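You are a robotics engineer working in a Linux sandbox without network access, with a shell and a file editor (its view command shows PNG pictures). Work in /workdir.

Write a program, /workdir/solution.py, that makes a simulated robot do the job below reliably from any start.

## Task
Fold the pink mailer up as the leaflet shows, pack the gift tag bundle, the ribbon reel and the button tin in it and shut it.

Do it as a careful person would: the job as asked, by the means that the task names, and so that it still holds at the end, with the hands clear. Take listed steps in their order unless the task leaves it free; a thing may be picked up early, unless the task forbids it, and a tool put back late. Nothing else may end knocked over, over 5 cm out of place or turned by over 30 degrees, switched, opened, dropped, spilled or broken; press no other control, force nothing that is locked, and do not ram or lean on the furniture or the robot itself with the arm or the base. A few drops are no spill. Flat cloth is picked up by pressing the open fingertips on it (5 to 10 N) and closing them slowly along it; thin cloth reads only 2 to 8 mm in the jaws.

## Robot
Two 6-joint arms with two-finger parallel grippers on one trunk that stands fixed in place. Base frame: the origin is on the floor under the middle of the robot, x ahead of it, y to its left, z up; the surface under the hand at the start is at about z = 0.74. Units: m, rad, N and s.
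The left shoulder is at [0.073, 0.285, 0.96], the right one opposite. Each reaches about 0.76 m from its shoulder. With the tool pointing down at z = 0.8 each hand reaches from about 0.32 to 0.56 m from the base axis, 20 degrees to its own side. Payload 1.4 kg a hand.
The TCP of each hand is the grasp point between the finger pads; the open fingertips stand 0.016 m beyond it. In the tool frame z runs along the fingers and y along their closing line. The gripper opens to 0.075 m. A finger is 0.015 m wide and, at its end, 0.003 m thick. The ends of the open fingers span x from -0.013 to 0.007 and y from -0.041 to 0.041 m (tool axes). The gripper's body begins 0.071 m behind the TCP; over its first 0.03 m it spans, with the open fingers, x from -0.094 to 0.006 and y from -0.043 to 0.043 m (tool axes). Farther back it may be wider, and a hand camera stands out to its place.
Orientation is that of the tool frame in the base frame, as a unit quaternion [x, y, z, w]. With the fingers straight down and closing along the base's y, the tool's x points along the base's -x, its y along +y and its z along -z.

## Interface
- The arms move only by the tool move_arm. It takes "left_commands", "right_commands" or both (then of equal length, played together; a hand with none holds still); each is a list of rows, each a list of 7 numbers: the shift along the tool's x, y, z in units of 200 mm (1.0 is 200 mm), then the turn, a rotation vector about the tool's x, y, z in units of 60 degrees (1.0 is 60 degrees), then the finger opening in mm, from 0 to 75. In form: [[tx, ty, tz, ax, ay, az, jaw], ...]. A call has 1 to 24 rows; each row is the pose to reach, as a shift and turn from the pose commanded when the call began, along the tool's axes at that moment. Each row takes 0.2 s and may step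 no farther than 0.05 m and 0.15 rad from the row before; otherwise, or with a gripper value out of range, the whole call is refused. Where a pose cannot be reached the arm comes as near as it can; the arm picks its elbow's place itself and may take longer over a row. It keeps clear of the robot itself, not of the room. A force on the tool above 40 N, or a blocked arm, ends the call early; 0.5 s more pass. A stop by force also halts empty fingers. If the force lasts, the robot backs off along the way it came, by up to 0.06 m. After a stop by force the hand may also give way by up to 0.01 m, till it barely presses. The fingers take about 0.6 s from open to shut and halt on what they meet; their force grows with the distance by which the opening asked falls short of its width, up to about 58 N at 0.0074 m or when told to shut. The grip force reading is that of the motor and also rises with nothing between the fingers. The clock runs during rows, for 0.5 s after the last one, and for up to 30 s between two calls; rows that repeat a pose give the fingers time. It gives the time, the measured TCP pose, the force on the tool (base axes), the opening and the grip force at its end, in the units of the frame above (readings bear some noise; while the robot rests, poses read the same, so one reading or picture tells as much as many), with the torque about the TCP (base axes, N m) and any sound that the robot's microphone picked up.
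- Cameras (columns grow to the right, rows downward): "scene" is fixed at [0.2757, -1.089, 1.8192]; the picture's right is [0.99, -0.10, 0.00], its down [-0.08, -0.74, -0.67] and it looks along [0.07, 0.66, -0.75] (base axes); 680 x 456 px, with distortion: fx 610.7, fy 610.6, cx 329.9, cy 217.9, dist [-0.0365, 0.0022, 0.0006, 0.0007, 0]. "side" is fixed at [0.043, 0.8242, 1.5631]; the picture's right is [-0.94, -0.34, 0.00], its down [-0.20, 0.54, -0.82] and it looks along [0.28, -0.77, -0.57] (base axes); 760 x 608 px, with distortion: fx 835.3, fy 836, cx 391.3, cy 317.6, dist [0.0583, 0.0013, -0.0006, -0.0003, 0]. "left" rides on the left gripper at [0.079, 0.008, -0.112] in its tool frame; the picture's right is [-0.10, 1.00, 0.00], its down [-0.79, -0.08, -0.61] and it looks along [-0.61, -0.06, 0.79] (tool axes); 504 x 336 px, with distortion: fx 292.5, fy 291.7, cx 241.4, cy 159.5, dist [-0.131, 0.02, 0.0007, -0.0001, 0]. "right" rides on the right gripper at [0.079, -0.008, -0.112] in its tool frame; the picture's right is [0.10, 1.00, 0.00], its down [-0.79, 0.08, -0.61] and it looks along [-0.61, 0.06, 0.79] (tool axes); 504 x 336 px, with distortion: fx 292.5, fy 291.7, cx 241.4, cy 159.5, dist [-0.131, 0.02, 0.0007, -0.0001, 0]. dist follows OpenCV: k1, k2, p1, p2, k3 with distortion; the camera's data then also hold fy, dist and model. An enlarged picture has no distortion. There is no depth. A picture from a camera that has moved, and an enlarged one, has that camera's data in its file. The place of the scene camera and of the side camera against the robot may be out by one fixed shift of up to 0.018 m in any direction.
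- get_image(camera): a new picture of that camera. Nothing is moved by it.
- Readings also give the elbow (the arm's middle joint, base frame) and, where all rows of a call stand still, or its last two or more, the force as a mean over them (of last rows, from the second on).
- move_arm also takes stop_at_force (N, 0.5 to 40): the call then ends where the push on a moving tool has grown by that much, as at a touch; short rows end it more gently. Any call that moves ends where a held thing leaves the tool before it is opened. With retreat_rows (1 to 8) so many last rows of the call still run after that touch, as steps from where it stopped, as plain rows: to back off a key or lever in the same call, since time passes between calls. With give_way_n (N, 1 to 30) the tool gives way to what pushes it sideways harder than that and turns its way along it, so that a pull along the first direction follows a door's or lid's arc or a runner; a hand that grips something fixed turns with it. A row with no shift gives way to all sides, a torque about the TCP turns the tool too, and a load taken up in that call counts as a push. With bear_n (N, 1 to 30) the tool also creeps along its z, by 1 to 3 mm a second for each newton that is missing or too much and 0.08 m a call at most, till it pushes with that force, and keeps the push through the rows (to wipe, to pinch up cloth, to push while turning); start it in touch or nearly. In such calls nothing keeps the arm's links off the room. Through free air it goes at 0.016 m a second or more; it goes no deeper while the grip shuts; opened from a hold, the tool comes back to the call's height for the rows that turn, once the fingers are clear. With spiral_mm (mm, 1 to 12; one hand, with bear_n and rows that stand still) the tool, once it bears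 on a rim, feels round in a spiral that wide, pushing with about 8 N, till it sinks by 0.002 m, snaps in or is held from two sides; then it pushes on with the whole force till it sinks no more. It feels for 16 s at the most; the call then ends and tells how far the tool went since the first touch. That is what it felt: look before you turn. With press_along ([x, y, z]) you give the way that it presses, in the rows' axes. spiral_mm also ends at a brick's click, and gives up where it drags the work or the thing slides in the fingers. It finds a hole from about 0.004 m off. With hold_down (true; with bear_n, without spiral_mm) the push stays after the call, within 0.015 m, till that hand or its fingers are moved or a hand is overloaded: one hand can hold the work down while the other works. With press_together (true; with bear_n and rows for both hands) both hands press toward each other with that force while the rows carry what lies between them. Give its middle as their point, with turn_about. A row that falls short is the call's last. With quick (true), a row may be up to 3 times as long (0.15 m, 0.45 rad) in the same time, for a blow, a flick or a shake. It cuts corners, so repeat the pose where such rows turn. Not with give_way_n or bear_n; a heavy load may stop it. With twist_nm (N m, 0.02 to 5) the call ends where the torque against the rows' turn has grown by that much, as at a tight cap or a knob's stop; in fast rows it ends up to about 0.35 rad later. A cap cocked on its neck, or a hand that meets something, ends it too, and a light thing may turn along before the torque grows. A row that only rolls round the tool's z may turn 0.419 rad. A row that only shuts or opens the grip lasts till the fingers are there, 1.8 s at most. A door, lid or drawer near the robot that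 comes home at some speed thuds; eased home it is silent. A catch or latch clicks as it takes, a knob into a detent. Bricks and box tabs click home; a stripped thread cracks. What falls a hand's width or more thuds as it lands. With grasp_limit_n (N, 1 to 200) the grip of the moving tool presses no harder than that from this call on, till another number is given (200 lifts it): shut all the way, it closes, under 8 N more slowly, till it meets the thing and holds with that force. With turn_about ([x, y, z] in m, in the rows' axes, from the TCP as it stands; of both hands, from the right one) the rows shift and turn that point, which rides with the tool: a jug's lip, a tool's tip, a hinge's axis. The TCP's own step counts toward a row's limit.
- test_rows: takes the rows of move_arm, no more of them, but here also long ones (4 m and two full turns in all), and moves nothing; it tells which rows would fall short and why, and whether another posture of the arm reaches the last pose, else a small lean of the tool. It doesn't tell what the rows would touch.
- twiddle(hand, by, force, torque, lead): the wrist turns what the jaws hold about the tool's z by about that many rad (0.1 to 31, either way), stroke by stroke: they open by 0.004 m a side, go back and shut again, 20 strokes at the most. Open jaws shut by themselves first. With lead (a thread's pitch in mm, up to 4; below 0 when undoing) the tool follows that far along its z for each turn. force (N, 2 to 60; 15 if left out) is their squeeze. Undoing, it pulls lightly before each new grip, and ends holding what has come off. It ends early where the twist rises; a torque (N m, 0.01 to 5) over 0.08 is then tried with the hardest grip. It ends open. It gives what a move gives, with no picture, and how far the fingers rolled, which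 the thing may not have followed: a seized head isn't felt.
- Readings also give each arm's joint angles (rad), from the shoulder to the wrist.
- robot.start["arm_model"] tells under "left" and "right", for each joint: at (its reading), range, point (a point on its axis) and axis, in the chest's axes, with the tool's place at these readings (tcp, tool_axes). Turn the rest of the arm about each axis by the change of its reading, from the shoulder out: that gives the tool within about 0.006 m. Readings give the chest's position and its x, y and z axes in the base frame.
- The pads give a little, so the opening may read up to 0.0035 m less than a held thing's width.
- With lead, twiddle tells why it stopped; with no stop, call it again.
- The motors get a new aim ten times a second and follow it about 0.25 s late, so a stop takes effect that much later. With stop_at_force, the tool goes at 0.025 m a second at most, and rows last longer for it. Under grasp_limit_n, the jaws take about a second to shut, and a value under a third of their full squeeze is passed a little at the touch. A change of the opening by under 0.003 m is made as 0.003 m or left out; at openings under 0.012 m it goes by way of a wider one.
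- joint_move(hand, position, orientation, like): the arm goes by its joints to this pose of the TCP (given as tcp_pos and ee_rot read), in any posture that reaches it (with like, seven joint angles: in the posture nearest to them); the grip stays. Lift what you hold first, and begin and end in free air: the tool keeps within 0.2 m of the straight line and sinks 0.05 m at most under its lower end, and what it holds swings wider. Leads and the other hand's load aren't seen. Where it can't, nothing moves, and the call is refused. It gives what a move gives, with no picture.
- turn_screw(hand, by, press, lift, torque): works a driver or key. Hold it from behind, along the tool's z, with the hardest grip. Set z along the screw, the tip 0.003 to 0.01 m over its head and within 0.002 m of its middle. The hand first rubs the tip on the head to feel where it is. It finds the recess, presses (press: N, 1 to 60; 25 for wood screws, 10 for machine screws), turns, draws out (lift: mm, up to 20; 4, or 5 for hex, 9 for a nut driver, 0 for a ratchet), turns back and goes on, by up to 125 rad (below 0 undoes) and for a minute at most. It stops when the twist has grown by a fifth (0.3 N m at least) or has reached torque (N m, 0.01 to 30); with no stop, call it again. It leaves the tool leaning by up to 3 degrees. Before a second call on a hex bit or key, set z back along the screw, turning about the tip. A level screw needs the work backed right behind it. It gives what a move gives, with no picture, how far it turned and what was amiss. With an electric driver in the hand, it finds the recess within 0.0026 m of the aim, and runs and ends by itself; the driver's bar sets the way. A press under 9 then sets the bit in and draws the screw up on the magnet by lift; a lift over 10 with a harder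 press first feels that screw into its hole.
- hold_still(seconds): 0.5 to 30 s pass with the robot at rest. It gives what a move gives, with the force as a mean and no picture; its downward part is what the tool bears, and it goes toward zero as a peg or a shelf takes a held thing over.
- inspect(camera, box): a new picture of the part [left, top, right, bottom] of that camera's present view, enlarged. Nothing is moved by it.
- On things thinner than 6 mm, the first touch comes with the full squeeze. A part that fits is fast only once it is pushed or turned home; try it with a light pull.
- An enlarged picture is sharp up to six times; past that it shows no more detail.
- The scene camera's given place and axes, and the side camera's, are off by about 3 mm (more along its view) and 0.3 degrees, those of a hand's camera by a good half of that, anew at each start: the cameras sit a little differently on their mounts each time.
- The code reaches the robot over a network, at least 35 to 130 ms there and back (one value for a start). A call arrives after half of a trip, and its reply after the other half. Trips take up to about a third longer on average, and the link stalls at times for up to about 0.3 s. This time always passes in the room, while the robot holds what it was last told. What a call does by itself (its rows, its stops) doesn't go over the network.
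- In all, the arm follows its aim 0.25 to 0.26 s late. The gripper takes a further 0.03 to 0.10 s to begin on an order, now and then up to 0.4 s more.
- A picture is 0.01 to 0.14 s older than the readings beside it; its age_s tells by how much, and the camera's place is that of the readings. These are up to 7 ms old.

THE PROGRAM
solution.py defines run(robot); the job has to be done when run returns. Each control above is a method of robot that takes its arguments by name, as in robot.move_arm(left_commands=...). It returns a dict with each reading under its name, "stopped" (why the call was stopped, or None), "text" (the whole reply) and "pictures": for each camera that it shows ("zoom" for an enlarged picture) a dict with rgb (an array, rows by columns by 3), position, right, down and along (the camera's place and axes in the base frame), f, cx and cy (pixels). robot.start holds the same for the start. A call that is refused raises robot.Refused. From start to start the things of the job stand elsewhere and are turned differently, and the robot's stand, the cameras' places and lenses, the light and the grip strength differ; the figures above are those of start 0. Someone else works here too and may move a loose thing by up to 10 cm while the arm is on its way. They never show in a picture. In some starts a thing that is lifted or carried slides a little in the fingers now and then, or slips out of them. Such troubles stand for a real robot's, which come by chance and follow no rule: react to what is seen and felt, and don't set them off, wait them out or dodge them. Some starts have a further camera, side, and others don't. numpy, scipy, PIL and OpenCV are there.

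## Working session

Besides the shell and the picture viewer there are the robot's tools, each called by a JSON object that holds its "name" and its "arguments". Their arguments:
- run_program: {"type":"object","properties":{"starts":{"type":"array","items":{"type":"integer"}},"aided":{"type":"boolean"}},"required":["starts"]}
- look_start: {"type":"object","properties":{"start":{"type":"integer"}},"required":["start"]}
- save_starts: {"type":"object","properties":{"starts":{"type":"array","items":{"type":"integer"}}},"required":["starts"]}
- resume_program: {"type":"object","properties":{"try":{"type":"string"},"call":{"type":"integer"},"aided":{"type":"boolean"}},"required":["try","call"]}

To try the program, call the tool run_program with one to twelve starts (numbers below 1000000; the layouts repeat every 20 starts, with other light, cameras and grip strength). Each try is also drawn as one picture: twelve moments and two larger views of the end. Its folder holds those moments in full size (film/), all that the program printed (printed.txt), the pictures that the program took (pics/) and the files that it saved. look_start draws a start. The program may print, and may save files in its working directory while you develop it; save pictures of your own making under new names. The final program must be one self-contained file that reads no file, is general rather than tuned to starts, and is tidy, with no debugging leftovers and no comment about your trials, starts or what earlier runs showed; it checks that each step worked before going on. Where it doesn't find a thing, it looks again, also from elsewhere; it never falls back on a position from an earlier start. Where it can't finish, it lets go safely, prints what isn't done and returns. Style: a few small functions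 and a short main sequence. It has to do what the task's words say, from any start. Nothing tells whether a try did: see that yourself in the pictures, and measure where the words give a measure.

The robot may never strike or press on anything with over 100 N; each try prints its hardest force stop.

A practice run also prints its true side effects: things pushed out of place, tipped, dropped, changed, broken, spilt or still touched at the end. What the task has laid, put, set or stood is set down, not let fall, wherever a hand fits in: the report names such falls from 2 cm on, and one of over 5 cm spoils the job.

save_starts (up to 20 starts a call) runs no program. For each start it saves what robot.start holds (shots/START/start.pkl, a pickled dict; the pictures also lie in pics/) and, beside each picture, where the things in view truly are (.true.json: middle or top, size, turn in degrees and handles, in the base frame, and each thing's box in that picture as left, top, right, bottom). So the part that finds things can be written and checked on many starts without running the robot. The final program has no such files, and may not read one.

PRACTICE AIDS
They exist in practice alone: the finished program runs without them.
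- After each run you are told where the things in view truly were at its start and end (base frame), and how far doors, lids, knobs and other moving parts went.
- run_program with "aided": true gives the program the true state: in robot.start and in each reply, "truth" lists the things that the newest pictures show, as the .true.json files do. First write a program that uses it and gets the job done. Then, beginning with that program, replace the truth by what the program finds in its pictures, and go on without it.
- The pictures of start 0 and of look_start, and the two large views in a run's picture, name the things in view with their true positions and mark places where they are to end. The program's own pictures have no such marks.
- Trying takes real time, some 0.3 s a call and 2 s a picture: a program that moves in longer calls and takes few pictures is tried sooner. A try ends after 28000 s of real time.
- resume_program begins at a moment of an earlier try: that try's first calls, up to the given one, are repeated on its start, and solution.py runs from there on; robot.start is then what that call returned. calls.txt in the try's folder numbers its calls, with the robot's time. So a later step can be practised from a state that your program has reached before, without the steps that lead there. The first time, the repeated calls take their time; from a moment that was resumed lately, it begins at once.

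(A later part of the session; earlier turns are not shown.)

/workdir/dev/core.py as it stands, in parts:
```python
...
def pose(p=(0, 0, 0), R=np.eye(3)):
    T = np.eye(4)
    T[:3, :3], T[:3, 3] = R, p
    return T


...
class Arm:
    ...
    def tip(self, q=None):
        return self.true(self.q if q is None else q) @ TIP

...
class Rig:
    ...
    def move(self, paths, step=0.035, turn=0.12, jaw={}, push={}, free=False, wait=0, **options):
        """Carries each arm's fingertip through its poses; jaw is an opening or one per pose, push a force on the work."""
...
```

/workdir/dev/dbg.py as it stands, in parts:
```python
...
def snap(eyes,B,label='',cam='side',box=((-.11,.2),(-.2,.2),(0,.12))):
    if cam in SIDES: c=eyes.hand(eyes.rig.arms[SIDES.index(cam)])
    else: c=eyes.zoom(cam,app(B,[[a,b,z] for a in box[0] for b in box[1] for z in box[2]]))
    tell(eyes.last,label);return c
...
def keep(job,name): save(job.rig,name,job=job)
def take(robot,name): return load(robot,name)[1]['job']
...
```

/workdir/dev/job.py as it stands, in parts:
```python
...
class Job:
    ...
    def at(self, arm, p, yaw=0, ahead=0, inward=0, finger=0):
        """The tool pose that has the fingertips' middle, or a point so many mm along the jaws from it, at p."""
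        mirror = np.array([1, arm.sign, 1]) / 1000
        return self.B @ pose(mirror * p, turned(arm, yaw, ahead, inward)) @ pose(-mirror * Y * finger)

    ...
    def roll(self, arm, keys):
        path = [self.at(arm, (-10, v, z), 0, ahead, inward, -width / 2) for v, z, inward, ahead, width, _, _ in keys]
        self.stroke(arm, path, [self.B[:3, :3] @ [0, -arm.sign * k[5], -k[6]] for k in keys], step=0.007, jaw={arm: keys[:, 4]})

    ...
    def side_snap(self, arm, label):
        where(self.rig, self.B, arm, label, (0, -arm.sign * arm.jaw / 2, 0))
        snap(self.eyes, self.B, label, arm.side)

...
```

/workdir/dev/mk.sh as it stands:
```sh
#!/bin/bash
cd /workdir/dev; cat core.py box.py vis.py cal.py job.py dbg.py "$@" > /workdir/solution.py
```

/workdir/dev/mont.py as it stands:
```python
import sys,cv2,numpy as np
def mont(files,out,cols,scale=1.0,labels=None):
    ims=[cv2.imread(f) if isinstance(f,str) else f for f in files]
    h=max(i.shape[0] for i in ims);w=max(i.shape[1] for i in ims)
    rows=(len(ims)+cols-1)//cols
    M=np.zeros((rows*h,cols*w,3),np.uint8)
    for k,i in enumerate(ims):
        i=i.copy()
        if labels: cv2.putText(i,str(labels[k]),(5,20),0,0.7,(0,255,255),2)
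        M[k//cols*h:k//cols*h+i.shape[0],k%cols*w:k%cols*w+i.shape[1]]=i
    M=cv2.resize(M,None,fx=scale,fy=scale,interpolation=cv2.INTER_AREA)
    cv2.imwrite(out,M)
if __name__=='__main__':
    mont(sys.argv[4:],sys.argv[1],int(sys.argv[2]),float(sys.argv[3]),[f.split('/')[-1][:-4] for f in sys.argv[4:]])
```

```bash
cd /workdir/dev; cat vis.py cal.py e10.py geo.py off.py last.py; ls ../ck; ls ../runs | tail -5; ls ../runs/049_start13; tail -40 ../runs/049_start13/printed.txt
```

```text
def within(outline, p):
    """Which of the points p lie inside a polygon."""
    a = np.array(outline) / 1000
    b = np.roll(a, -1, 0)
    y = p[:, 1:2]
    x = a[:, 0] + (y - a[:, 1]) * (b[:, 0] - a[:, 0]) / (b[:, 1] - a[:, 1] + 1e-12)
    return (((a[:, 1] > y) != (b[:, 1] > y)) & (p[:, :1] < x)).sum(1) % 2 == 1


def rim(outline, step=0.004):
    """Points along a polygon and their outward normals."""
    corners = np.array(outline) / 1000
    P, N = [], []
    for a, b in zip(corners, np.roll(corners, -1, 0)):
        n = int(np.linalg.norm(b - a) / step)
        P += [a + (b - a) * (i + 0.5) / n for i in range(n)]
        N += [unit([(b - a)[1], (a - b)[0]])] * n if n else []
    P, N = np.array(P), np.array(N)
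    N[within(outline, P + 1e-4 * N)] *= -1
    return np.c_[P, 0 * P[:, 0]], np.c_[N, 0 * N[:, 0]]


def make_rims():
    """Per panel: rim points, their normals, and which of them lie on a crease."""
    rims = {}
    for name, panel in PANELS.items():
        P, N = rim(panel[3])
        crease = np.any([within(other[3], P + 0.0005 * N) for other in PANELS.values()], 0)
        rims[name] = P, N, crease
    return rims


RIMS = make_rims()


def hangs_on(name, hinge):
    return name is not None and (name == hinge or hangs_on(PANELS[name][0], hinge))


def first_hit(eye, P, F):
    """How far along the rays from eye to P (1 at P) the nearest panel lies."""
    best = np.full(len(P), np.inf)
    for name, T in F.items():
        e, p = app(inv(T), eye), app(inv(T), P)
        t = (e[2] - CARD / 2) / (e[2] - p[:, 2] + 1e-12)
        hit = (t > 0) & within(PANELS[name][3], e + t[:, None] * (p - e))
        best[hit] = np.minimum(best[hit], t[hit])
    return best


def edges_seen(eye, B, angles):
    """The card's edges that show from eye: panel, place, normal, and whether more card lies behind them."""
    F = {name: B @ T for name, T in frames(angles).items()}
    parts = []
    for name, T in F.items():
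        P, N, crease = RIMS[name]
        e = app(inv(T), eye)
        P = P + Z * CARD * (e[2] > 0)
        square = np.abs(e[2] - P[:, 2]) > 0.12 * np.linalg.norm(e - P, axis=1)
        parts.append((np.full(len(P), name, object), app(T, P), N @ T[:3, :3].T, np.cross(Z, N) @ T[:3, :3].T, crease, square))
    names, P, N, along, crease, square = (np.concatenate(x) for x in zip(*parts))
    far = np.linalg.norm(P - eye, axis=1)
    across = np.cross(along, P - eye)
    shown = (first_hit(eye, P - 0.002 * N, F) - 1) * far > -0.004
    N = across * (np.sign((across * N).sum(1)) / np.linalg.norm(across, axis=1))[:, None]
    beyond = first_hit(eye, P + 0.004 * N, F)
    backed = np.isfinite(beyond)
    keep = square & shown & ~(backed & (crease | ((beyond - 1) * far < 0.008)))
    return names[keep], P[keep], N[keep], backed[keep]


def redness(rgb):
    f = cv2.GaussianBlur(rgb.astype(np.float32), (0, 0), 0.7)
    return f[..., 0] - f[..., 1]


def pink(rgb):
    """Where a picture shows the mailer's colour."""
    r, g, b = np.moveaxis(cv2.GaussianBlur(rgb.astype(np.float32), (0, 0), 1.0), -1, 0)
    return (r - g > 0.12 * r + 4) & (r - g < 0.5 * r) & (b - g > -0.3 * (r - g)) & (b < r)


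def carried(cam, T):
    """The camera after the rigid motion T."""
    return {**cam, 'position': app(T, cam['position']), **{k: T[:3, :3] @ cam[k] for k in ('right', 'down', 'along')}}


def ahead(cam, P):
    V = P - cam['position']
    return V @ cam['along'] > 0.6 * np.linalg.norm(V, axis=-1)


def sample(image, u):
    u = u.astype(np.float32)
    return cv2.remap(image, u[..., 0], u[..., 1], cv2.INTER_LINEAR, borderValue=np.nan)


def match_edges(cam, B, angles, reach):
    """Looks across each expected edge for the real one. Per edge point: its panel, its place,
    the direction across it, the shift found (m), whether one was found, and the size of a pixel there."""
    names, P, N, backed = edges_seen(cam['position'], B, angles)
    H, W = cam['red'].shape
    keep = ahead(cam, P) & (np.abs(project(cam, P) - [W / 2, H / 2]) < [W / 2 - 3, H / 2 - 3]).all(1)
    if keep.sum() < 5:
        return None
    names, P, N, backed = names[keep], P[keep], N[keep], backed[keep]
    pixel = np.maximum((P - cam['position']) @ cam['along'] / cam['f'], 0.0004)
    s = np.arange(-reach - 0.004, reach + 0.004, 0.0003)
    profile = sample(cam['red'], project(cam, P[:, None] + N[:, None] * s[:, None]))
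    k = int(np.clip(np.median(pixel) * 1.5 / 0.0003, 2, 8))
    inner, outer, s = profile[:, :-2 * k], profile[:, 2 * k:], s[k:-k]
    step = np.nan_to_num(np.where(backed[:, None], np.abs(inner - outer), inner - outer) / (np.maximum(inner, outer).clip(0) + 12))
    best = np.argmax(step * (1 - 0.5 * (s / (reach + 0.001)) ** 2).clip(0) * (np.nan_to_num(inner) > 0.3 * cam['level']), 1)
    near = (np.abs(np.arange(len(s)) - best[:, None]) <= k) * np.nan_to_num(np.abs(inner - outer)) ** 3
    found = step[np.arange(len(P)), best] > np.where(backed, 0.12, 0.25)
    return names, P, N, near @ s / (near.sum(1) + 1e-9), found, pixel


def fit_mailer(cams, B, angles, loose, slack=(0.01, 0.1), reaches=(0.012, 0.008, 0.005, 0.003, 0.002)):
    """Fits the mailer's place and its loose hinges {name: doubt in degrees} to the pictures. Each camera may be off by
    its 'doubt'. Gives the place, the angles, the cameras' corrections and information, and the share of each panel's edge found."""
    hinges = list(loose)
    m = 3 + len(hinges)
    sigma = np.r_[slack[0], slack[0], slack[1], np.radians([loose[h] for h in hinges]),
                  np.concatenate([np.repeat(c['doubt'], 3) for c in cams])]
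    x = np.zeros(len(sigma))

    def state():
        return (nudge(np.r_[x[:2], 0, 0, 0, x[2]], B[:3, 3]) @ B,
                {**angles, **{h: angles.get(h, 0) + np.degrees(d) for h, d in zip(hinges, x[3:])}},
                [nudge(x[m + 6 * i:m + 6 * i + 6], c['pivot']) for i, c in enumerate(cams)])
    for reach in reaches:
        place, now, shifts = state()
        F, rows = frames(now), []
        for i, (cam, shift) in enumerate(zip(cams, shifts)):
            seen = match_edges(carried(cam, shift), place, now, reach)
            if seen is None:
                continue
            names, P, N, d, found, pixel = seen
            J = np.zeros((len(P), len(x)))
            J[:, :2], J[:, 2] = N[:, :2], np.cross(P - place[:3, 3], N)[:, 2]
            for j, h in enumerate(hinges):
                T, (_, at, out, _) = place @ F[h], PANELS[h]
                moved = np.isin(names, [n for n in PANELS if hangs_on(n, h)])
                J[:, 3 + j] = moved * (np.cross(P - app(T, np.r_[at, 1.5] / 1000), N) @ T[:3, :3] @ np.cross([*out, 0], Z))
            J[:, m + 6 * i:m + 6 * i + 6] = -np.c_[N, np.cross(P - app(shift, cam['pivot']), N)]
            rows.append((names, J, d + J @ x, found, pixel))
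        if not rows:
            return B, angles, shifts, np.diag(sigma ** -2), {}
        names, J, d, found, pixel = (np.concatenate(r) for r in zip(*rows))
        scale = np.maximum(reach / 4, 0.0003 + 0.5 * pixel)
        for _ in range(6):
            w = found / (1 + ((d - J @ x) / scale) ** 2) ** 2 / (2 * scale) ** 2
            info = J.T @ (J * w[:, None]) + np.diag(sigma ** -2)
            x = np.linalg.solve(info, J.T @ (w * d))
    good = found & (np.abs(d - J @ x) < 2 * scale)
    return (*state(), info, {n: (good[names == n].sum(), (names == n).sum()) for n in set(names)})


def table_map(cam, image, xs, ys, z):
    """The picture laid out on a level plane: rows run along x, columns along y; NaN where it isn't seen."""
    P = np.stack([*np.meshgrid(xs, ys, indexing='ij'), np.full((len(xs), len(ys)), z)], -1)
    return sample(image.astype(np.float32), np.where(ahead(cam, P)[..., None], project(cam, P), -9))


def find_blank(cams, near=None):
    """The flat blank's rough place, by its colour and outline."""
    cell, n = 0.004, 70
    centre, span, turns = ((0.42, 0, 0), (0.3, 0.4), np.arange(-180, 180, 4)) if near is None else (
        near[:3, 3], (0.13, 0.13), np.degrees(logm(near)[2]) + np.arange(-40, 41, 2))
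    xs, ys = (c + np.arange(-s - n * cell, s + n * cell, cell) for c, s in zip(centre, span))
    score = 0
    for cam in cams:
        mask = np.where(pink(cam['rgb']), 1, np.where(cam['rgb'].max(2) < 55, -0.15, -0.6))
        score = score + np.nan_to_num(table_map(cam, mask, xs, ys, TABLE + CARD))
    best = (-np.inf,)
    for turn in turns:
        shape = np.zeros((2 * n + 1, 2 * n + 1), np.float32)
        for panel in PANELS.values():
            p = np.array(panel[3]) / 1000 / cell @ rot(Z, turn)[:2, :2].T + n
            cv2.fillPoly(shape, [np.int32(p[:, ::-1] * 16)], 1, shift=4)
        shape = 1.6 * shape - 0.6 * cv2.dilate(shape, np.ones((9, 9)))
        _, value, _, (j, i) = cv2.minMaxLoc(cv2.matchTemplate(score.astype(np.float32), shape, cv2.TM_CCORR))
        best = max(best, (value / shape.clip(0).sum(), xs[i + n], ys[j + n], turn))
    return pose([best[1], best[2], TABLE], rot(Z, best[3])), best[0]


def prepared(cam, doubt, pivot):
    cam = {**cam, **{k: np.array(cam[k], float) for k in ('position', 'right', 'down', 'along')}}
    red, mask = redness(cam['rgb']), pink(cam['rgb'])
    return {**cam, 'red': red, 'level': np.median(red[mask]) if mask.any() else 40, 'doubt': doubt, 'pivot': pivot}


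TABLE = 0.74
def heading(B):
    return np.degrees(logm(B)[2])


def tilted(yaw, ahead=0, left=0):
    """Fingers down, turned by yaw, then pointing so many degrees ahead and to the left."""
    return rot(-Y, ahead) @ rot(X, left) @ rot(Z, yaw) @ DOWN


def easy(arm, p, yaw=0, lean=0):
    """The fingertip at p, leaning away from the shoulder by lean degrees, or more where the reach asks for it."""
    out = np.r_[(p - arm.points[0])[:2], 0]
    lean = np.clip((np.linalg.norm(out) + 0.5 * (p[2] - TABLE) - 0.44) / 0.0042, lean, 55)
    return pose(p, rot(np.cross(out, Z), lean) @ rot(Z, yaw) @ DOWN)


class Eyes:
    """The cameras, and what their pictures of the flat blank tell about the arms' true joint angles."""

    def __init__(self, rig):
        self.rig = rig
        self.fixed = {k: prepared(c, (0.012, 0.006), c['position']) for k, c in rig.robot.start['pictures'].items() if k not in SIDES}
        self.shift = {k: np.eye(4) for k in self.fixed}
        self.views, self.places = [], []

    def hand(self, arm, doubt=(0.002, 0.008)):
        reply = self.rig.robot.get_image(camera=arm.side)
        self.last = reply
        cam = prepared(reply['pictures'][arm.side], doubt, None)
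        cam = carried(cam, arm.true(arm.q) @ arm.mount @ inv(arm.read))
        return {**cam, 'pivot': cam['position']}

    def zoom(self, name, P, doubt=(0.001, 0.001)):
        """An enlarged picture, from a fixed camera, of the points P."""
        cam = self.fixed[name]
        size = np.array(cam['red'].shape[::-1])
        u = project(carried(cam, self.shift[name]), P).clip(0, size)
        if np.ptp(u, axis=0).min() < 20:
            return None
        self.last = self.rig.robot.inspect(camera=name, box=[int(x) for x in (*u.min(0), *u.max(0))])
        cam = carried(prepared(self.last['pictures']['zoom'], doubt, None), self.shift[name])
        return {**cam, 'pivot': cam['position']}

    def sight(self, arm):
        """Notes where the hand's camera truly is against the flat blank."""
        cam = self.hand(arm, (0.015, 0.06))
        B = self.places[-1]
        for guess in (B, find_blank([cam], B)[0]):
            _, _, (shift,), info, share = fit_mailer([cam], guess, {}, {}, (1e-6, 1e-6), (0.025, 0.016, 0.01, 0.006, 0.004, 0.002, 0.002))
            good, every = np.sum([(0, 1), *share.values()], 0)
            print('   sight', arm.side, good, every)
            if good > 50 and good > 0.5 * every:
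                T = inv(guess) @ shift @ arm.true(arm.q) @ arm.mount
                turn = np.kron(np.eye(2), guess[:3, :3])
                doubt = turn.T @ np.linalg.inv(info)[3:, 3:] @ turn + np.diag(np.repeat([0.0007, 0.003], 3) ** 2)
                self.views.append((arm, arm.q, len(self.places) - 1, T, app(inv(guess) @ shift, cam['pivot']), np.linalg.inv(np.linalg.cholesky(doubt))))
                return True
        return False

    def calibrate(self):
        """Finds the joints' offsets, the cameras' seats and the blank's places that best explain all sights."""
        arms, start = self.rig.arms, list(self.places)
        sigma = np.r_[np.tile(np.r_[0.01, 0.012, 0.012, 0.05, 0.04, 0.03, 0.012, 0.012, 0.008, [0.0016] * 3, [0.003] * 3], 2), np.tile([0.03, 0.03, 0.1], len(start))]

        def misfit(x):
            x = x * sigma
            for arm, part in zip(arms, x[:30].reshape(2, 15)):
                arm.offset, arm.seat, arm.mount = part[:6], part[6:9], nudge(part[9:], np.array([0.079, 0, -0.112]))
            self.places = [nudge(np.r_[d[:2], 0, 0, 0, d[2]], B[:3, 3]) @ B for d, B in zip(x[30:].reshape(-1, 3), start)]
            out = [x / sigma]
            for arm, q, k, T, pivot, weight in self.views:
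                D = inv(self.places[k]) @ arm.true(q) @ arm.mount @ inv(T)
                out.append(weight @ np.r_[app(D, pivot) - pivot, logm(D)])
            return np.concatenate(out)
        r = misfit(least_squares(misfit, np.zeros(len(sigma)), loss='soft_l1', f_scale=2).x)
        print('   calib', [(np.degrees(a.offset).round(1).tolist(), (a.seat * 1000).round().tolist()) for a in arms], r[len(sigma):].reshape(-1, 6).std(1).round(1), bp(self.places[-1]))
        for arm in arms:
            arm.goal = arm.tip()
        return self.places[-1]


def survey(rig, eyes, B, views):
    """Looks at the flat blank from several sides with both hands and gives its place."""
    eyes.places.append(B)
    for p, yaw, lean, left in views:
        poses = {}
        for a in rig.arms:
            T = easy(a, B[:3, 3] + np.multiply(p, [1, a.sign, 1]) / 1000, yaw * a.sign, lean)
            poses[a] = about(T[:3, 3], rot(X, -left * a.sign)) @ T
        rig.move(poses, free=True)
        for a in rig.arms:
            eyes.sight(a)
        B = eyes.calibrate()
    return B


def drag(rig, B, target):
    """Slides the flat blank over the table under two fingertips."""
    def spots(T, z):
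        return {a: easy(a, app(T, [0.02, 0.105 * a.sign, z]), 0, 25) for a in rig.arms}
    press = {a: -4 * Z for a in rig.arms}
    rig.move(spots(B, 0.03), jaw={a: 0 for a in rig.arms}, free=True)
    rig.move(spots(B, 0.003), step=0.01)
    rig.move(spots(B, 0.003), push=press)
    steps = [spots(T, 0.003) for T in divide(B, [target], 0.015, 0.1)]
    way = {a: unit((steps[-1][a] - a.goal)[:3, 3] + 1e-6) for a in rig.arms}
    rig.move({a: [s[a] for s in steps] for a in rig.arms}, push={a: press[a] + 1.5 * way[a] for a in rig.arms})
    p = [a.tip()[:3, 3] for a in rig.arms]
    rig.move(spots(target, 0.04))
    v = unit((p[0] - p[1]) * [1, 1, 0])
    return pose(np.r_[(p[0] + p[1])[:2] / 2, TABLE], np.c_[np.cross(v, Z), v, Z]) @ pose([-0.02, 0, 0])
def run(robot):
    rig=Rig(Count(robot));eyes=Eyes(rig);L,R=rig.arms;Bt=truth_box(robot.start);print('true',bp(Bt))
    B,v=find_blank(eyes.fixed.values());print(bp(B),v)
    rig.move({a:easy(a,np.array([.31,B[1,3]/2+.17*a.sign,.93])) for a in rig.arms},free=True)
    B=survey(rig,eyes,B,[((-40,110,130),-20,10,0),((0,110,80),-70,20,0)])
    x0=float(np.clip(Bt[0,3]+.02,.345,.41))
    B=drag(rig,B,pose([x0,0,TABLE]));print('dragged',bp(B))
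    B=survey(rig,eyes,B,[((-30,110,80),0,0,40),((-40,120,70),35,0,0),((40,100,50),0,35,0),((-60,100,70),-90,5,15),((-20,150,100),0,10,0),((0,70,40),-40,40,0)])
    print('true',bp(truth_box(eyes.last)))
    save(rig,'cal%d'%(Bt[0,3]*1000+.5),eyes=eyes,B=B,Bt=[Bt,truth_box(eyes.last)])
def line(a,b,r,n): return [[*(np.array(a,float)+(np.array(b,float)-a)*s),r] for s in np.linspace(0,1,n)]
def tool_spheres(jaw,sign):
    S=[]
    for s in(1,-1):
        for z in(1.5,5,9,14,20,27,35,44,54,64,73):
            r=np.interp(z,[0,28,55,75],[3,6.5,15,22])/2;back=np.interp(z,[0,28,55,66,73],[-7.5,-31,-55,-70,-98]);y=s*(jaw/2+r)
            S+=line([6-r,y,-z],[back+r,y,-z],r,int((6-back)/(2.2*r))+2)
    nf=len(S)
    for x in(-82,-57,-31,-6):
        for y in(-30,0,30): S.append([x,y,-95,13])
    S+=line([-44,0,-125],[-44,0,-195],29,4)+[[-84,0,-118,15]]+line([-10,0,-144],[80,8*sign,-144],6,8)+[[88,8*sign,-142,17]]
    return np.array(S)/1000,nf
def spheres(a,q,jaw):
    T,P,A=a.chain(q);T=T@TIP;S,nf=tool_spheres(jaw,a.sign);S[:,:3]=app(T,S[:,:3])
    W=app(T,[-.044,0,-.184]);out=A[4]*np.sign(A[4]@(P[4]-W))
    f=unit(P[2]-P[3])
    E=line(W+out*.045,W+out*.075,0.03,2)+line(P[3]-A[3]*.012,P[3]+A[3]*.012,.034,2)+line(P[3]+f*.04,P[2],.035,7)
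    lab=['finger']*nf+['rail']*12+['cyl']*5+['cam']*9+['j5']*2+['j4']*2+['fore']*7
    return np.vstack([S,E]),lab
def clearance(S1,S2):
    D=np.linalg.norm(S1[:,None,:3]-S2[None,:,:3],axis=2)-S1[:,None,3]-S2[None,:,3]
    i,j=np.unravel_index(D.argmin(),D.shape);return D[i,j],i,j
def panel_dist(S,B,ang):
    out={}
    for n,F in frames(ang).items():
        p=app(inv(B@F),S[:,:3])*1000;poly=np.array(PANELS[n][3],np.float32)
        d=np.array([max(0,-cv2.pointPolygonTest(poly,(float(a),float(b)),True)) for a,b in p[:,:2]])
        out[n]=np.hypot(d,p[:,2]-1.5)-1.5-S[:,3]*1000
    return out
def check(rig,B,poses,ang={},label='',near=12):
    """poses {arm:(T,jaw)}"""
    SS={};s=label
    for a,(T,jaw) in poses.items():
        q,e=a.ik(T,np.radians([-40*a.sign,50,90,40,90,0]),tool=TIP);S,lab=spheres(a,q,jaw);SS[a]=S
        s+=' | %s'%a.side[0].upper()
        if e[0]>.001 or e[1]>.02: s+=' UNREACH(%.0fmm %.0fdeg)'%(e[0]*1e3,np.degrees(e[1]))
        m=np.degrees(np.minimum(q-a.range[:,0],a.range[:,1]-q));
        if m.min()<18: s+=' J%d:%.0f'%(m.argmin()+1,m.min())
        h=(S[:,2]-S[:,3]-.74)*1000;h[:lab.index('rail')//2][:8]=99;k=[i for i in range(len(S)) if lab[i]!='finger'];i=k[h[k].argmin()]
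        if h[i]<30: s+=' table:%s %.0f'%(lab[i],h[i])
        d=(np.hypot(np.maximum(S[:,0]-.15,0),np.maximum(np.abs(S[:,2]-.895)-.025,0))-S[:,3])*1000
        if d.min()<35: s+=' slab:%s %.0f'%(lab[d.argmin()],d.min())
        for n,d in panel_dist(S,B,ang).items():
            i=d.argmin()
            if d[i]<near: s+=' %s:%s@%.0f %.0f'%(n,lab[i],-1000*app(inv(T),S[i,:3])[2],d[i])
    if len(SS)==2:
        d,i,j=clearance(*SS.values());s+=' || arms %.0f %s/%s'%(d*1000,lab[i],lab[j])
    print(s)
def margin(a,T):
    """least joint margin in degrees (negative: beyond), ignoring limits in IK"""
    q0,_=a.ik(T,np.radians([-40*a.sign,50,90,40,90,0]),tool=TIP)
    q,e=a.ik(T,q0,limits=False,tool=TIP)
    if e[0]>.002 or e[1]>.03: return -99
    return np.degrees(np.minimum(q-a.range[:,0],a.range[:,1]-q)).min()
def poly_dist(poly,p):
    a=np.array(poly,float);b=np.roll(a,-1,0);d=b-a
    t=(((p[:,None]-a)*d).sum(2)/(d*d).sum(1).clip(1e-9)).clip(0,1)
    D=np.linalg.norm(p[:,None]-a-t[...,None]*d,axis=2).min(1)
    return np.where(within(poly,p/1000),0,D)
def panel_dist(S,B,ang):
    out={}
    for n,F in frames(ang).items():
        p=app(inv(B@F),S[:,:3])*1000
        out[n]=np.hypot(poly_dist(PANELS[n][3],p[:,:2]),p[:,2]-1.5)-1.5-S[:,3]*1000
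    return out
FOOT=.61
def scores(a,T,jaw,B,ang,work=(),other=None,skip=()):
    """named clearances; the work panels may be touched by the fingertip only"""
    q,e=a.ik(T,np.radians([-40*a.sign,50,90,40,90,0]),tool=TIP)
    if e[0]>.001 or e[1]>.02: return {'ik':-50-np.degrees(e[1])}
    S,lab=spheres(a,q,jaw);lab=np.array(lab);depth=-1000*app(inv(T),S[:,:3])[:,2]
    m=np.degrees(np.minimum(q-a.range[:,0],a.range[:,1]-q));o={'J%d'%(m.argmin()+1):m.min()*1.5-8}
    body=lab!='finger'
    o['table']=((S[:,2]-S[:,3]-.74)*1000)[body].min()-20
    o['slab']=((np.hypot(np.maximum(S[:,0]-.15,0),np.maximum(np.abs(S[:,2]-.895)-.025,0))-S[:,3])*1000).min()-30
    o['leaf']=(((FOOT-S[:,0])*.883+(S[:,2]-.74)*.47-S[:,3])*1000).min()-10
    for n,d in panel_dist(S,B,ang).items():
        if n in skip: continue
        if n in work: d=np.where(depth>12,d+12*(1-depth/60).clip(0),99)
        o[n+':'+lab[d.argmin()]]=d.min()
    if other is not None:
        d,i,j=clearance(S,other);o['arm:'+lab[i]]=d*1000-22
    return o
def worst(o,k=2): return ' '.join('%s=%.0f'%kv for kv in sorted(o.items(),key=lambda kv:kv[1])[:k])
def body(a,T,jaw): return spheres(a,a.ik(T,np.radians([-40*a.sign,50,90,40,90,0]),tool=TIP)[0],jaw)[0]
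for f in('core','box','vis','cal','job','dbg','geo'): exec(open('/workdir/dev/%s.py'%f).read())
class FakeRobot:
    start=pickle.load(open('/workdir/shots/1/start.pkl','rb'));Refused=None
rig=Rig(FakeRobot);L,R=rig.arms
import glob,sys,cv2,numpy as np
sys.path.insert(0,'/workdir/dev')
from mont import mont
d=sorted(glob.glob('/workdir/runs/*'))[-1] if len(sys.argv)<4 else glob.glob('/workdir/runs/'+sys.argv[3]+'*')[0]
f=sorted(glob.glob(d+'/pics/*%s*.png'%sys.argv[1]))[-int(sys.argv[2]):]
g=lambda i:(255*(i/255.)**0.75).astype(np.uint8)
ims=[g(cv2.imread(x)) for x in f];ims=[cv2.resize(i,None,fx=min(600/i.shape[1],450/i.shape[0]),fy=min(600/i.shape[1],450/i.shape[0]),interpolation=cv2.INTER_AREA) for i in ims]
mont(ims,'/tmp/m.png',2 if len(f)<5 else 3,1.0 if len(f)<5 else 0.8,[x.split('/')[-1][:-4] for x in f])
a1.pkl
a2.pkl
a3.pkl
a4.pkl
a5.pkl
a5b.pkl
a6.pkl
a6b.pkl
a6c.pkl
a7.pkl
cal1.pkl
cal382.pkl
cal405.pkl
cal439.pkl
count
down1.pkl
down2.pkl
f0.pkl
f1.pkl
g1.pkl
g2.pkl
h0.pkl
o0.pkl
o1.pkl
o2.pkl
p0.pkl
p1.pkl
s0.pkl
s2.pkl
s3.pkl
s4.pkl
std382.pkl
std405.pkl
std439.pkl
045_start13
046_start13
047_start13
048_start13
049_start13
calls.txt
film
film.png
look117.pkl
look135.pkl
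look144.pkl
look157.pkl
pics
printed.txt
solution.py
   behind l tip [-73.2 116.7  12.5] err [0.1 1.4 0.5] F [-3.9  1.9  4.1] w0.0
   end l tip [-36.   60.3  12.4] err [-0.  -0.1  0.1] F [-1.2  0.4  2.5] w0.0
   behind l tip [ 70.5 116.    7.8] err [-1.5 -0.8 -2.9] F [13.4 -0.  -4.5] w0.0
   end l tip [38.1 60.2 14.3] err [ 1.4 -0.1  1. ] F [-4.   2.4  1.5] w0.0
[look] box (418.0 1.0 1.0) tilt 0 z 1 Lbaea=90 Lfrea=96 Lin=14 Lliwi=-8 Lto=1 Rfrea=-13 Rin=12 Rto=-1
     fit-true (-0.0 -0.0 -0.5) moved (-0.2 -2.1 -0.8) tipfix [[0.4, -1.0, -0.8], [0.1, 1.8, -0.6]] [395 793]
   around l tip [-50.   41.8  25.9] err [ 1.5 -0.2 -0.3] F [1.  0.7 3.8] w26.0
   shut l tip [-48.3  41.5  27. ] err [ 3.2 -0.5  0.8] F [-1.6 -0.7 -0.2] w2.4
[look] box (418.0 1.0 0.0) tilt 0 z 1 Lbaea=90 Lfrea=96 Lin=14 Lto=1 Rfrea=-13 Rin=12 Rto=-1 ba=79 fr=90
     fit-true (1.9 -0.4 -0.6) moved (4.0 1.0 -0.6) tipfix [[-1.2, 0.8, 0.9]] [124 163]
   behind r tip [ -70.7 -114.7   12.8] err [2.5 0.6 0.7] F [-2.2 -2.7  4.4] w0.0
   end r tip [-34.8 -59.3  13.5] err [1.1 1.  1.3] F [ 1.2 -2.1  2.4] w0.0
   behind r tip [  79.9 -111.4    6.1] err [ 2.   0.9 -1. ] F [12.5  0.9 -3.7] w0.0
   end r tip [ 36.6 -61.1  15. ] err [-1.7 -0.8  0. ] F [-4.5 -2.   4.7] w0.0
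[look] box (417.0 1.0 0.0) tilt 0 z 1 Lbaea=90 Lfrea=96 Lin=14 Lto=1 Rfrea=94 Rin=12 Rto=-1 ba=80 fr=90
     fit-true (0.6 0.3 -0.3) moved (-1.6 1.1 0.9) tipfix [[-0.6, 0.6, 1.1]] [134 180]
CHECKPOINT a6 call 157
   behind r tip [ 80.6 -99.8  75.7] err [-2.9  0.2 -3.3] F [10.9 -1.8 -4. ] w0.0
   righted r tip [  52.7 -101.    86.2] err [ 5.4 -1.   0.9] F [ 9.8 -1.6 -3.1] w0.0
[righted] box (417.0 1.0 0.0) tilt 2 z 3 Lbaea=90 Lfrea=96 Rbaea=90 Rfrea=94 Rliwi=3 Rto=-1 ba=93 fr=92 li=1
   righted r tip [  43.  -178.8   86.1] err [0.  1.2 1. ] F [ 8.1 -2.  -3.2] w0.0
[righted] box (417.0 1.0 0.0) tilt 0 z 1 Lbaea=90 Lfrea=96 Lto=1 Rbaea=90 Rin=12 Rliwi=1 Rto=-1 ba=90 fr=90
   beside r tip [  -7.3 -218.1    7.7] err [2.7 0.9 3.7] F [ 0.5 -1.7  3.4] w0.0
CHECKPOINT a6c call 166
   9 r tip [-10.9 -67.6  67.6] err [-0.8  2.6  4.2] F [ 2.  -1.1  6.8] w38.5
[9] box (418.0 3.0 0.0) tilt 0 z 2 Lbaea=90 Lfrea=95 Rbaea=90 Rfrea=94 Rin=39 Rliwi=1 Rou=90 Rto=40 ba=88 fr=90
   10 r tip [-11.9 -73.1  48.3] err [-2.1 -1.1 -1.8] F [-3.9 -2.   4.1] w27.9
[10] box (418.0 2.0 0.0) tilt 0 z 2 Lbaea=90 Lfrea=95 Rbaea=90 Rfrea=94 Rin=39 Rliwi=1 Rou=87 Rto=88 ba=88 fr=90
   11 r tip [-11.9 -73.5  38.5] err [-2.   0.5  0.3] F [-3.9 -2.7  5.5] w23.1
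[11] box (418.0 2.0 0.0) tilt 0 z 2 Lbaea=90 Lfrea=95 Rbaea=89 Rfrea=89 Rin=49 Rliwi=1 Rou=89 Rto=98 ba=88 fr=90
   12 r tip [-10.8 -76.2  32.3] err [-0.9  0.8  6.2] F [-6.5 -5.  10.3] w18.7
[12] box (417.0 2.0 0.0) tilt 0 z 2 Lbaea=90 Lfrea=95 Rbaea=89 Rfrea=89 Rin=61 Rliwi=1 Rou=89 Rto=98 ba=88 fr=90
   13 r tip [ -9.8 -78.2  31.1] err [ 0.2  2.8 12.9] F [-8.2 -8.5 12.9] w18.0
[13] box (417.0 2.0 0.0) tilt 0 z 2 Lbaea=90 Lfrea=95 Rbaea=89 Rfrea=89 Rin=61 Rliwi=1 Rou=89 Rto=98 ba=88 fr=90
   14 r tip [ -7.3 -78.3  31. ] err [ 2.7  6.2 16.8] F [-8.5 -9.4 17.2] w17.6
[14] box (419.0 4.0 0.0) tilt 0 z 1 Lbaea=90 Lfrea=95 Rbaea=89 Rfrea=89 Rin=62 Rliwi=1 Rou=89 Rto=98 ba=88 fr=90
   hard r tip [ -7.1 -84.   30.5] err [ 2.9  5.7 16.5] F [-7.7 -5.2 17.1] w18.3
[hard] box (419.0 4.0 0.0) tilt 0 z 1 Lbaea=90 Lfrea=95 Rbaea=89 Rfrea=89 Rin=62 Rliwi=1 Rou=89 Rto=98 ba=88 fr=90
   open r tip [ -6.4 -68.3  17.8] err [3.7 7.5 3.4] F [-2.9 -0.6  3.9] w28.4
[open] box (419.0 3.0 0.0) tilt 0 z 2 Lbaea=90 Lfrea=95 Rbaea=89 Rfrea=89 Rin=61 Rliwi=1 Rou=89 Rto=98 ba=88 fr=90
```

```bash
cd /workdir/dev; cat > h1.py <<'EOF'
def run(robot):
    job=take(robot,'a6c');rig=job.rig;L,R=rig.arms;arm=R
    K=np.array([(58,62,33,30,47,0,1),(55,47,25,30,45,0,1),(58,32,14,30,39,0,1),(65,21,6,30,30.5,0,.5),(74,15,1,30,21,0,0),(80,13,0,30,15,0,0),(84.7,13,0,30,10,0,0)])
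    job.roll(R,K[:2]);job.side_snap(arm,'1')
    for i in range(2,7):
        job.roll(R,K[i:i+1]);job.side_snap(arm,str(i))
    rig.move({arm:arm.goal},jaw={arm:0},wait=4,grasp_limit_n=200);job.side_snap(arm,'hard')
    keep(job,'a6d')
    rig.move({arm:arm.goal},push={arm:-10*Z},wait=4);job.side_snap(arm,'down')
    rig.move({arm:arm.goal},jaw={arm:24},wait=2);job.side_snap(arm,'open')
    snap(job.eyes,job.B,'','side',((-.07,.07),(-.13,.0),(0,.06)))
EOF
./mk.sh h1.py
```

```text
(no output)
```

{"name": "resume_program", "arguments": {"try": "049_start13", "call": 166, "aided": true}}

```text
start 13: the program crashed; ended at 341 s after 18 calls; force stops 1, the hardest at 40 N; side effects: mailer is still touched; mailer front is still touched; picture: runs/050_start13/film.png
truly, at the start (base frame, m): pink mailer middle [0.382, 0.0, 0.741], turned -118.0 degrees; gift tag bundle middle [0.508, 0.306, 0.748], turned 60.0 degrees; pink mailer inside top [0.386, -0.002, 0.743], turned -118.0 degrees; ribbon reel middle [0.377, -0.276, 0.748], turned -35.0 degrees; button tin middle [0.462, -0.257, 0.748], turned 83.0 degrees; pink mailer front wall middle [0.314, 0.037, 0.741], turned to 0.0 degrees (shut 90.0, open 0.0); pink mailer left front ear middle [0.368, 0.135, 0.741], turned to -0.0 degrees (shut 90.0, open 0.0); pink mailer right inner wall middle [0.297, -0.158, 0.741], turned to 0.0 degrees (shut 90.0, open 0.0); pink mailer right back ear middle [0.397, -0.135, 0.741], turned to 0.0 degrees (shut 90.0, open 0.0); pink mailer right wall top middle [0.311, -0.132, 0.741], turned to 0.0 degrees (shut 90.0, open 0.0); pink mailer left outer wall middle [0.439, 0.105, 0.741], turned to -0.0 degrees (shut 90.0, open 0.0); pink mailer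 right lid wing middle [0.471, -0.163, 0.741], turned to 0.0 degrees (shut 90.0, open 0.0); pink mailer right outer wall middle [0.325, -0.106, 0.741], turned to -0.0 degrees (shut 90.0, open 0.0); pink mailer left wall top middle [0.453, 0.132, 0.741], turned to -0.0 degrees (shut 90.0, open 0.0); pink mailer right front ear middle [0.262, -0.063, 0.741], turned to -0.0 degrees (shut 90.0, open 0.0); pink mailer left inner wall middle [0.467, 0.157, 0.741], turned to 0.0 degrees (shut 90.0, open 0.0)
truly, at the end (base frame, m): pink mailer middle [0.418, 0.003, 0.742], turned -90.0 degrees; gift tag bundle middle [0.508, 0.306, 0.748], turned 60.0 degrees; pink mailer inside top [0.422, 0.003, 0.743], turned -90.0 degrees; ribbon reel middle [0.377, -0.276, 0.748], turned -35.0 degrees; button tin middle [0.462, -0.257, 0.748], turned 83.0 degrees; pink mailer right front ear middle [0.389, -0.087, 0.767], turned to 89.4 degrees (shut 90.0, open 0.0); pink mailer right outer wall middle [0.418, -0.091, 0.768], turned to 89.6 degrees (shut 90.0, open 0.0); pink mailer right inner wall middle [0.418, -0.084, 0.77], turned to 100.8 degrees (shut 90.0, open 0.0); pink mailer right wall top middle [0.418, -0.088, 0.795], turned to 78.3 degrees (shut 90.0, open 0.0); pink mailer left front ear middle [0.388, 0.09, 0.767], turned to 95.4 degrees (shut 90.0, open 0.0); pink mailer front wall middle [0.366, 0.003, 0.768], turned to 90.0 degrees (shut 90.0, open 0.0); pink mailer right back ear middle [0.448, -0.087, 0.767], turned to 89.4 degrees (shut 90.0, open 0.0); pink mailer left back ear middle [0.448, 0.093, 0.768], turned to 89.9 degrees (shut 90.0, open 0.0); pink mailer left outer wall middle [0.417, 0.123, 0.742], turned to 0.6 degrees (shut 90.0, open 0.0); pink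 mailer right lid wing middle [0.472, -0.098, 0.845], turned to 1.4 degrees (shut 90.0, open 0.0); pink mailer back wall middle [0.47, 0.003, 0.768], turned to 87.9 degrees (shut 90.0, open 0.0)
truly, parts that move: pink mailer front wall turns from 90 (shut) to 0 (open) degrees: 0 at the start, 0 to 92.3 on the way, 90 at the end; pink mailer left front ear turns from 90 (shut) to 0 (open) degrees: -0 at the start, -13.5 to 161.8 on the way, 95.4 at the end; pink mailer right inner wall turns from 90 (shut) to 0 (open) degrees: 0 at the start, 0 to 106 on the way, 100.8 at the end; pink mailer right back ear turns from 90 (shut) to 0 (open) degrees: 0 at the start, -20.8 to 154.3 on the way, 89.4 at the end; pink mailer right wall top turns from 90 (shut) to 0 (open) degrees: 0 at the start, -1 to 98.4 on the way, 78.3 at the end; pink mailer left outer wall turns from 90 (shut) to 0 (open) degrees: -0 at the start, -0 to 0.7 on the way, 0.6 at the end; pink mailer right lid wing turns from 90 (shut) to 0 (open) degrees: 0 at the start, 0 to 3.4 on the way, 1.4 at the end; pink mailer right outer wall turns from 90 (shut) to 0 (open) degrees: -0 at the start, -0 to 90.5 on the way, 89.6 at the end
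   1 r tip [ -8.9 -52.9  52.6] err [1.1 2.3 5.2] F [-4.7 -3.8  3. ] w44.9
[1] box (417.0 3.0 0.0) tilt 0 z 1 Lbaea=90 Lfrea=95 Rbaea=90 Rfrea=94 Rin=37 Rliwi=1 Rou=90 Rto=70 ba=88 fr=90
   2 r tip [ -6.1 -56.   38.8] err [4.  2.1 6.4] F [-4.6 -3.9  3.7] w37.4
[2] box (417.0 3.0 0.0) tilt 0 z 1 Lbaea=90 Lfrea=95 Rbaea=90 Rfrea=94 Rin=35 Rliwi=1 Rou=90 Rto=94 ba=88 fr=90
   3 r tip [ -3.  -64.2  29.6] err [6.8 0.8 8.4] F [-5.6 -5.5  6.2] w28.8
[3] box (417.0 3.0 0.0) tilt 0 z 1 Lbaea=90 Lfrea=95 Rbaea=90 Rfrea=93 Rin=49 Rliwi=1 Rou=89 Rto=98 ba=88 fr=90
   4 r tip [ -1.8 -72.7  25.5] err [ 8.1  1.3 10.3] F [-4.  -8.   5.6] w19.4
[4] box (418.0 3.0 0.0) tilt 0 z 1 Lbaea=90 Lfrea=95 Rbaea=89 Rfrea=89 Rin=70 Rliwi=1 Rou=89 Rto=91 ba=88 fr=90
   5 r tip [ -2.  -75.7  25.4] err [ 8.   4.3 12.1] F [-5.8 -7.6  6.8] w19.4
[5] box (418.0 3.0 0.0) tilt 0 z 1 Lbaea=90 Lfrea=95 Rbaea=89 Rfrea=89 Rin=71 Rliwi=1 Rou=89 Rto=91 ba=88 fr=90
STOP stopped in row 1 (right hand): the held thing left the tool; the commanded pose is now the measured one
   6 r tip [ -2.6 -83.4  24.1] err [ 7.4  1.3 11.1] F [ 1.  -0.5  6.6] w9.5
[6] box (418.0 3.0 0.0) tilt 0 z 1 Lbaea=90 Lfrea=95 Rbaea=90 Rfrea=90 Rin=103 Rliwi=1 Rou=90 Rto=78 ba=88 fr=90
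   hard r tip [ -2.7 -87.3  24. ] err [ 7.3  2.4 11. ] F [ 1.1 -2.6  9.5] w8.6
[hard] box (418.0 3.0 0.0) tilt 0 z 2 Lbaea=90 Lfrea=95 Rbaea=90 Rfrea=90 Rin=102 Rliwi=1 Rou=90 Rto=78 ba=88 fr=90
CHECKPOINT a6d call 181
   down r tip [ -4.6 -88.1  22.5] err [5.4 1.6 9.5] F [ 0.7 -2.1 19.2] w8.6
[down] box (418.0 3.0 0.0) tilt 0 z 2 Lbaea=90 Lfrea=95 Rbaea=90 Rfrea=90 Rin=102 Rliwi=1 Rou=90 Rto=78 ba=88 fr=90
STOP stopped in row 2 (right hand): the force on the tool passed its limit at 40 N (the readings are from after the stop); the commanded pose is now the measured one
Traceback (most recent call last):
  File "solution.py", line 987, in run
    rig.move({arm:arm.goal},jaw={arm:24},wait=2);job.side_snap(arm,'open')
    ~~~~~~~~^^^^^^^^^^^^^^^^^^^^^^^^^^^^^^^^^^^^
  File "solution.py", line 261, in move
    ok = self.play(commands, jaws, **options)
  File "solution.py", line 235, in play
    raise Failed('a move was cut short')
<run_path>.Failed: a move was cut short
```

```bash
cd /workdir/dev; tail -5 ../runs/050_start13/calls.txt; cat > h1.py <<'EOF'
def run(robot):
    job=take(robot,'a6d');rig=job.rig;L,R=rig.arms;arm=R
    arm.goal=arm.tip();arm.load=np.zeros(6)
    rig.move({arm:arm.goal},jaw={arm:22},wait=2);job.side_snap(arm,'open')
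    print(rig.reply['text'])
    rig.move({arm:[pose([0,0,z])@arm.goal for z in (.05,.09)]},step=.02)
    rig.move({arm:job.at(arm,(-30,150,130),0,20,20)});job.side_snap(arm,'up')
    snap(job.eyes,job.B,'','side',((-.07,.07),(-.13,.0),(0,.06)))
    snap(job.eyes,job.B,'','scene',((-.07,.07),(-.13,.0),(0,.06)))
    keep(job,'a6e')
EOF
./mk.sh h1.py
```

```text
180 337.5 s move_arm
181 337.6 s get_image
182 339.5 s move_arm
183 339.6 s get_image
184 340.6 s move_arm
```

{"name": "resume_program", "arguments": {"try": "050_start13", "call": 181, "aided": true}}

```text
start 13: the program ran to its end; ended at 343 s after 7 calls; force stops 0; side effects: mailer front is still touched; picture: runs/051_start13/film.png
truly, at the start (base frame, m): pink mailer middle [0.382, 0.0, 0.741], turned -118.0 degrees; gift tag bundle middle [0.508, 0.306, 0.748], turned 60.0 degrees; pink mailer inside top [0.386, -0.002, 0.743], turned -118.0 degrees; ribbon reel middle [0.377, -0.276, 0.748], turned -35.0 degrees; button tin middle [0.462, -0.257, 0.748], turned 83.0 degrees; pink mailer front wall middle [0.314, 0.037, 0.741], turned to 0.0 degrees (shut 90.0, open 0.0); pink mailer left front ear middle [0.368, 0.135, 0.741], turned to -0.0 degrees (shut 90.0, open 0.0); pink mailer right inner wall middle [0.297, -0.158, 0.741], turned to 0.0 degrees (shut 90.0, open 0.0); pink mailer right back ear middle [0.397, -0.135, 0.741], turned to 0.0 degrees (shut 90.0, open 0.0); pink mailer right wall top middle [0.311, -0.132, 0.741], turned to 0.0 degrees (shut 90.0, open 0.0); pink mailer left outer wall middle [0.439, 0.105, 0.741], turned to -0.0 degrees (shut 90.0, open 0.0); pink mailer right lid wing middle [0.471, -0.163, 0.741], turned to 0.0 degrees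 (shut 90.0, open 0.0); pink mailer right outer wall middle [0.325, -0.106, 0.741], turned to -0.0 degrees (shut 90.0, open 0.0); pink mailer left wall top middle [0.453, 0.132, 0.741], turned to -0.0 degrees (shut 90.0, open 0.0); pink mailer right front ear middle [0.262, -0.063, 0.741], turned to -0.0 degrees (shut 90.0, open 0.0); pink mailer left inner wall middle [0.467, 0.157, 0.741], turned to 0.0 degrees (shut 90.0, open 0.0)
truly, at the end (base frame, m): pink mailer middle [0.417, 0.002, 0.741], turned -90.0 degrees; gift tag bundle middle [0.508, 0.306, 0.748], turned 60.0 degrees; pink mailer inside top [0.421, 0.002, 0.743], turned -90.0 degrees; ribbon reel middle [0.377, -0.276, 0.748], turned -35.0 degrees; button tin middle [0.462, -0.257, 0.748], turned 83.0 degrees; pink mailer left front ear middle [0.388, 0.09, 0.767], turned to 95.4 degrees (shut 90.0, open 0.0); pink mailer front wall middle [0.366, 0.002, 0.768], turned to 90.0 degrees (shut 90.0, open 0.0); pink mailer left back ear middle [0.447, 0.092, 0.767], turned to 89.9 degrees (shut 90.0, open 0.0); pink mailer left outer wall middle [0.417, 0.122, 0.742], turned to 0.6 degrees (shut 90.0, open 0.0); pink mailer right lid wing middle [0.471, -0.099, 0.845], turned to 1.4 degrees (shut 90.0, open 0.0); pink mailer right wall top middle [0.418, -0.088, 0.795], turned to 78.5 degrees (shut 90.0, open 0.0); pink mailer back wall middle [0.47, 0.003, 0.768], turned to 88.0 degrees (shut 90.0, open 0.0); pink mailer left wall top middle [0.417, 0.152, 0.742], turned to 1.1 degrees (shut 90.0, open 0.0); pink mailer right front ear middle [0.388, -0.088, 0.767], turned to 89.5 degrees (shut 90.0, open 0.0); pink mailer right outer wall middle [0.418, -0.091, 0.768], turned to 89.6 degrees (shut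 90.0, open 0.0); pink mailer lid middle [0.472, 0.003, 0.844], turned to 1.1 degrees (shut 90.0, open 0.0)
truly, parts that move: pink mailer front wall turns from 90 (shut) to 0 (open) degrees: 0 at the start, 0 to 90.3 on the way, 90 at the end; pink mailer left front ear turns from 90 (shut) to 0 (open) degrees: -0 at the start, -0 to 95.4 on the way, 95.4 at the end; pink mailer right inner wall turns from 90 (shut) to 0 (open) degrees: 0 at the start, 0 to 106 on the way, 100.6 at the end; pink mailer right back ear turns from 90 (shut) to 0 (open) degrees: 0 at the start, 0 to 90.5 on the way, 89.4 at the end; pink mailer right wall top turns from 90 (shut) to 0 (open) degrees: 0 at the start, 0 to 98.4 on the way, 78.5 at the end; pink mailer left outer wall turns from 90 (shut) to 0 (open) degrees: -0 at the start, -0 to 0.6 on the way, 0.6 at the end; pink mailer right lid wing turns from 90 (shut) to 0 (open) degrees: 0 at the start, 0 to 1.4 on the way, 1.4 at the end; pink mailer right outer wall turns from 90 (shut) to 0 (open) degrees: -0 at the start, -0 to 90.5 on the way, 89.6 at the end
   open r tip [ -6.2 -76.2  18.2] err [-3.5  0.1 -5.9] F [ 0.5 -0.9 -1.7] w21.6
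[open] box (418.0 3.0 0.0) tilt 0 z 1 Lbaea=90 Lfrea=95 Lto=1 Rbaea=89 Rfrea=90 Rin=101 Rliwi=1 Rou=90 Rto=78 ba=88 fr=90
clock: 338.9
left_tcp_pos: [0.3675, 0.0499, 0.7783]
left_ee_rot: [0.68, 0.659, -0.227, 0.226]
left_contact_force: [1.0, 1.6, 3.6]
left_mean force: [0.23, 1.83, 3.23]
left_wrist_torque: [-0.12, 0.03, -0.01]
left_finger_gap: 0.0024
left_gripper_force: 51.9
left_joint angles: [0.539, 0.541, 0.0, 2.065, 0.173, 1.018, -0.958]
left_elbow: [0.194, 0.2199, 1.1861]
right_tcp_pos: [0.4045, -0.086, 0.769]
right_ee_rot: [0.008, 0.964, -0.009, 0.266]
right_contact_force: [0.5, -0.9, -1.7]
right_mean force: [0.45, -0.55, -1.35]
right_wrist_torque: [0.07, 0.03, -0.03]
right_finger_gap: 0.0216
right_gripper_force: 0.1
right_joint angles: [0.632, 0.565, 0.0, 2.049, 0.089, 1.897, 0.574]
right_elbow: [0.1899, -0.205, 1.1831]
right joints allow a turn about the tool's z of: [1.396, -2.793]
chest position: [-0.0001, -0.0002, 0.96]
chest axes: [[1.0, 0.0, 0.0], [0.0, 1.0, 0.0], [0.0, 0.0, 1.0]]
   up r tip [ -29.8 -143.   129.9] err [ 1.3 -3.5 -3.5] F [ 5.1  1.9 -1.8] w21.6
[up] box (417.0 2.0 0.0) tilt 0 z 1 Lbaea=90 Lfrea=95 Lto=1 Rfrea=90 Rliwi=1 Rou=90 Rto=78 ba=88 fr=90 li=1
[] box (417.0 2.0 0.0) tilt 0 z 1 Lbaea=90 Lfrea=95 Lto=1 Rfrea=90 Rliwi=1 Rou=90 Rto=78 ba=88 fr=90 li=1
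[] box (417.0 2.0 0.0) tilt 0 z 1 Lbaea=90 Lfrea=95 Lto=1 Rfrea=90 Rliwi=1 Rou=90 Rto=78 ba=88 fr=90 li=1
CHECKPOINT a6e call 188
```

```bash
cd /workdir; python3 dev/last.py zoom 2; grep -n -i "click" -r runs/05*/printed.txt | head
```

```text
(no output)
```

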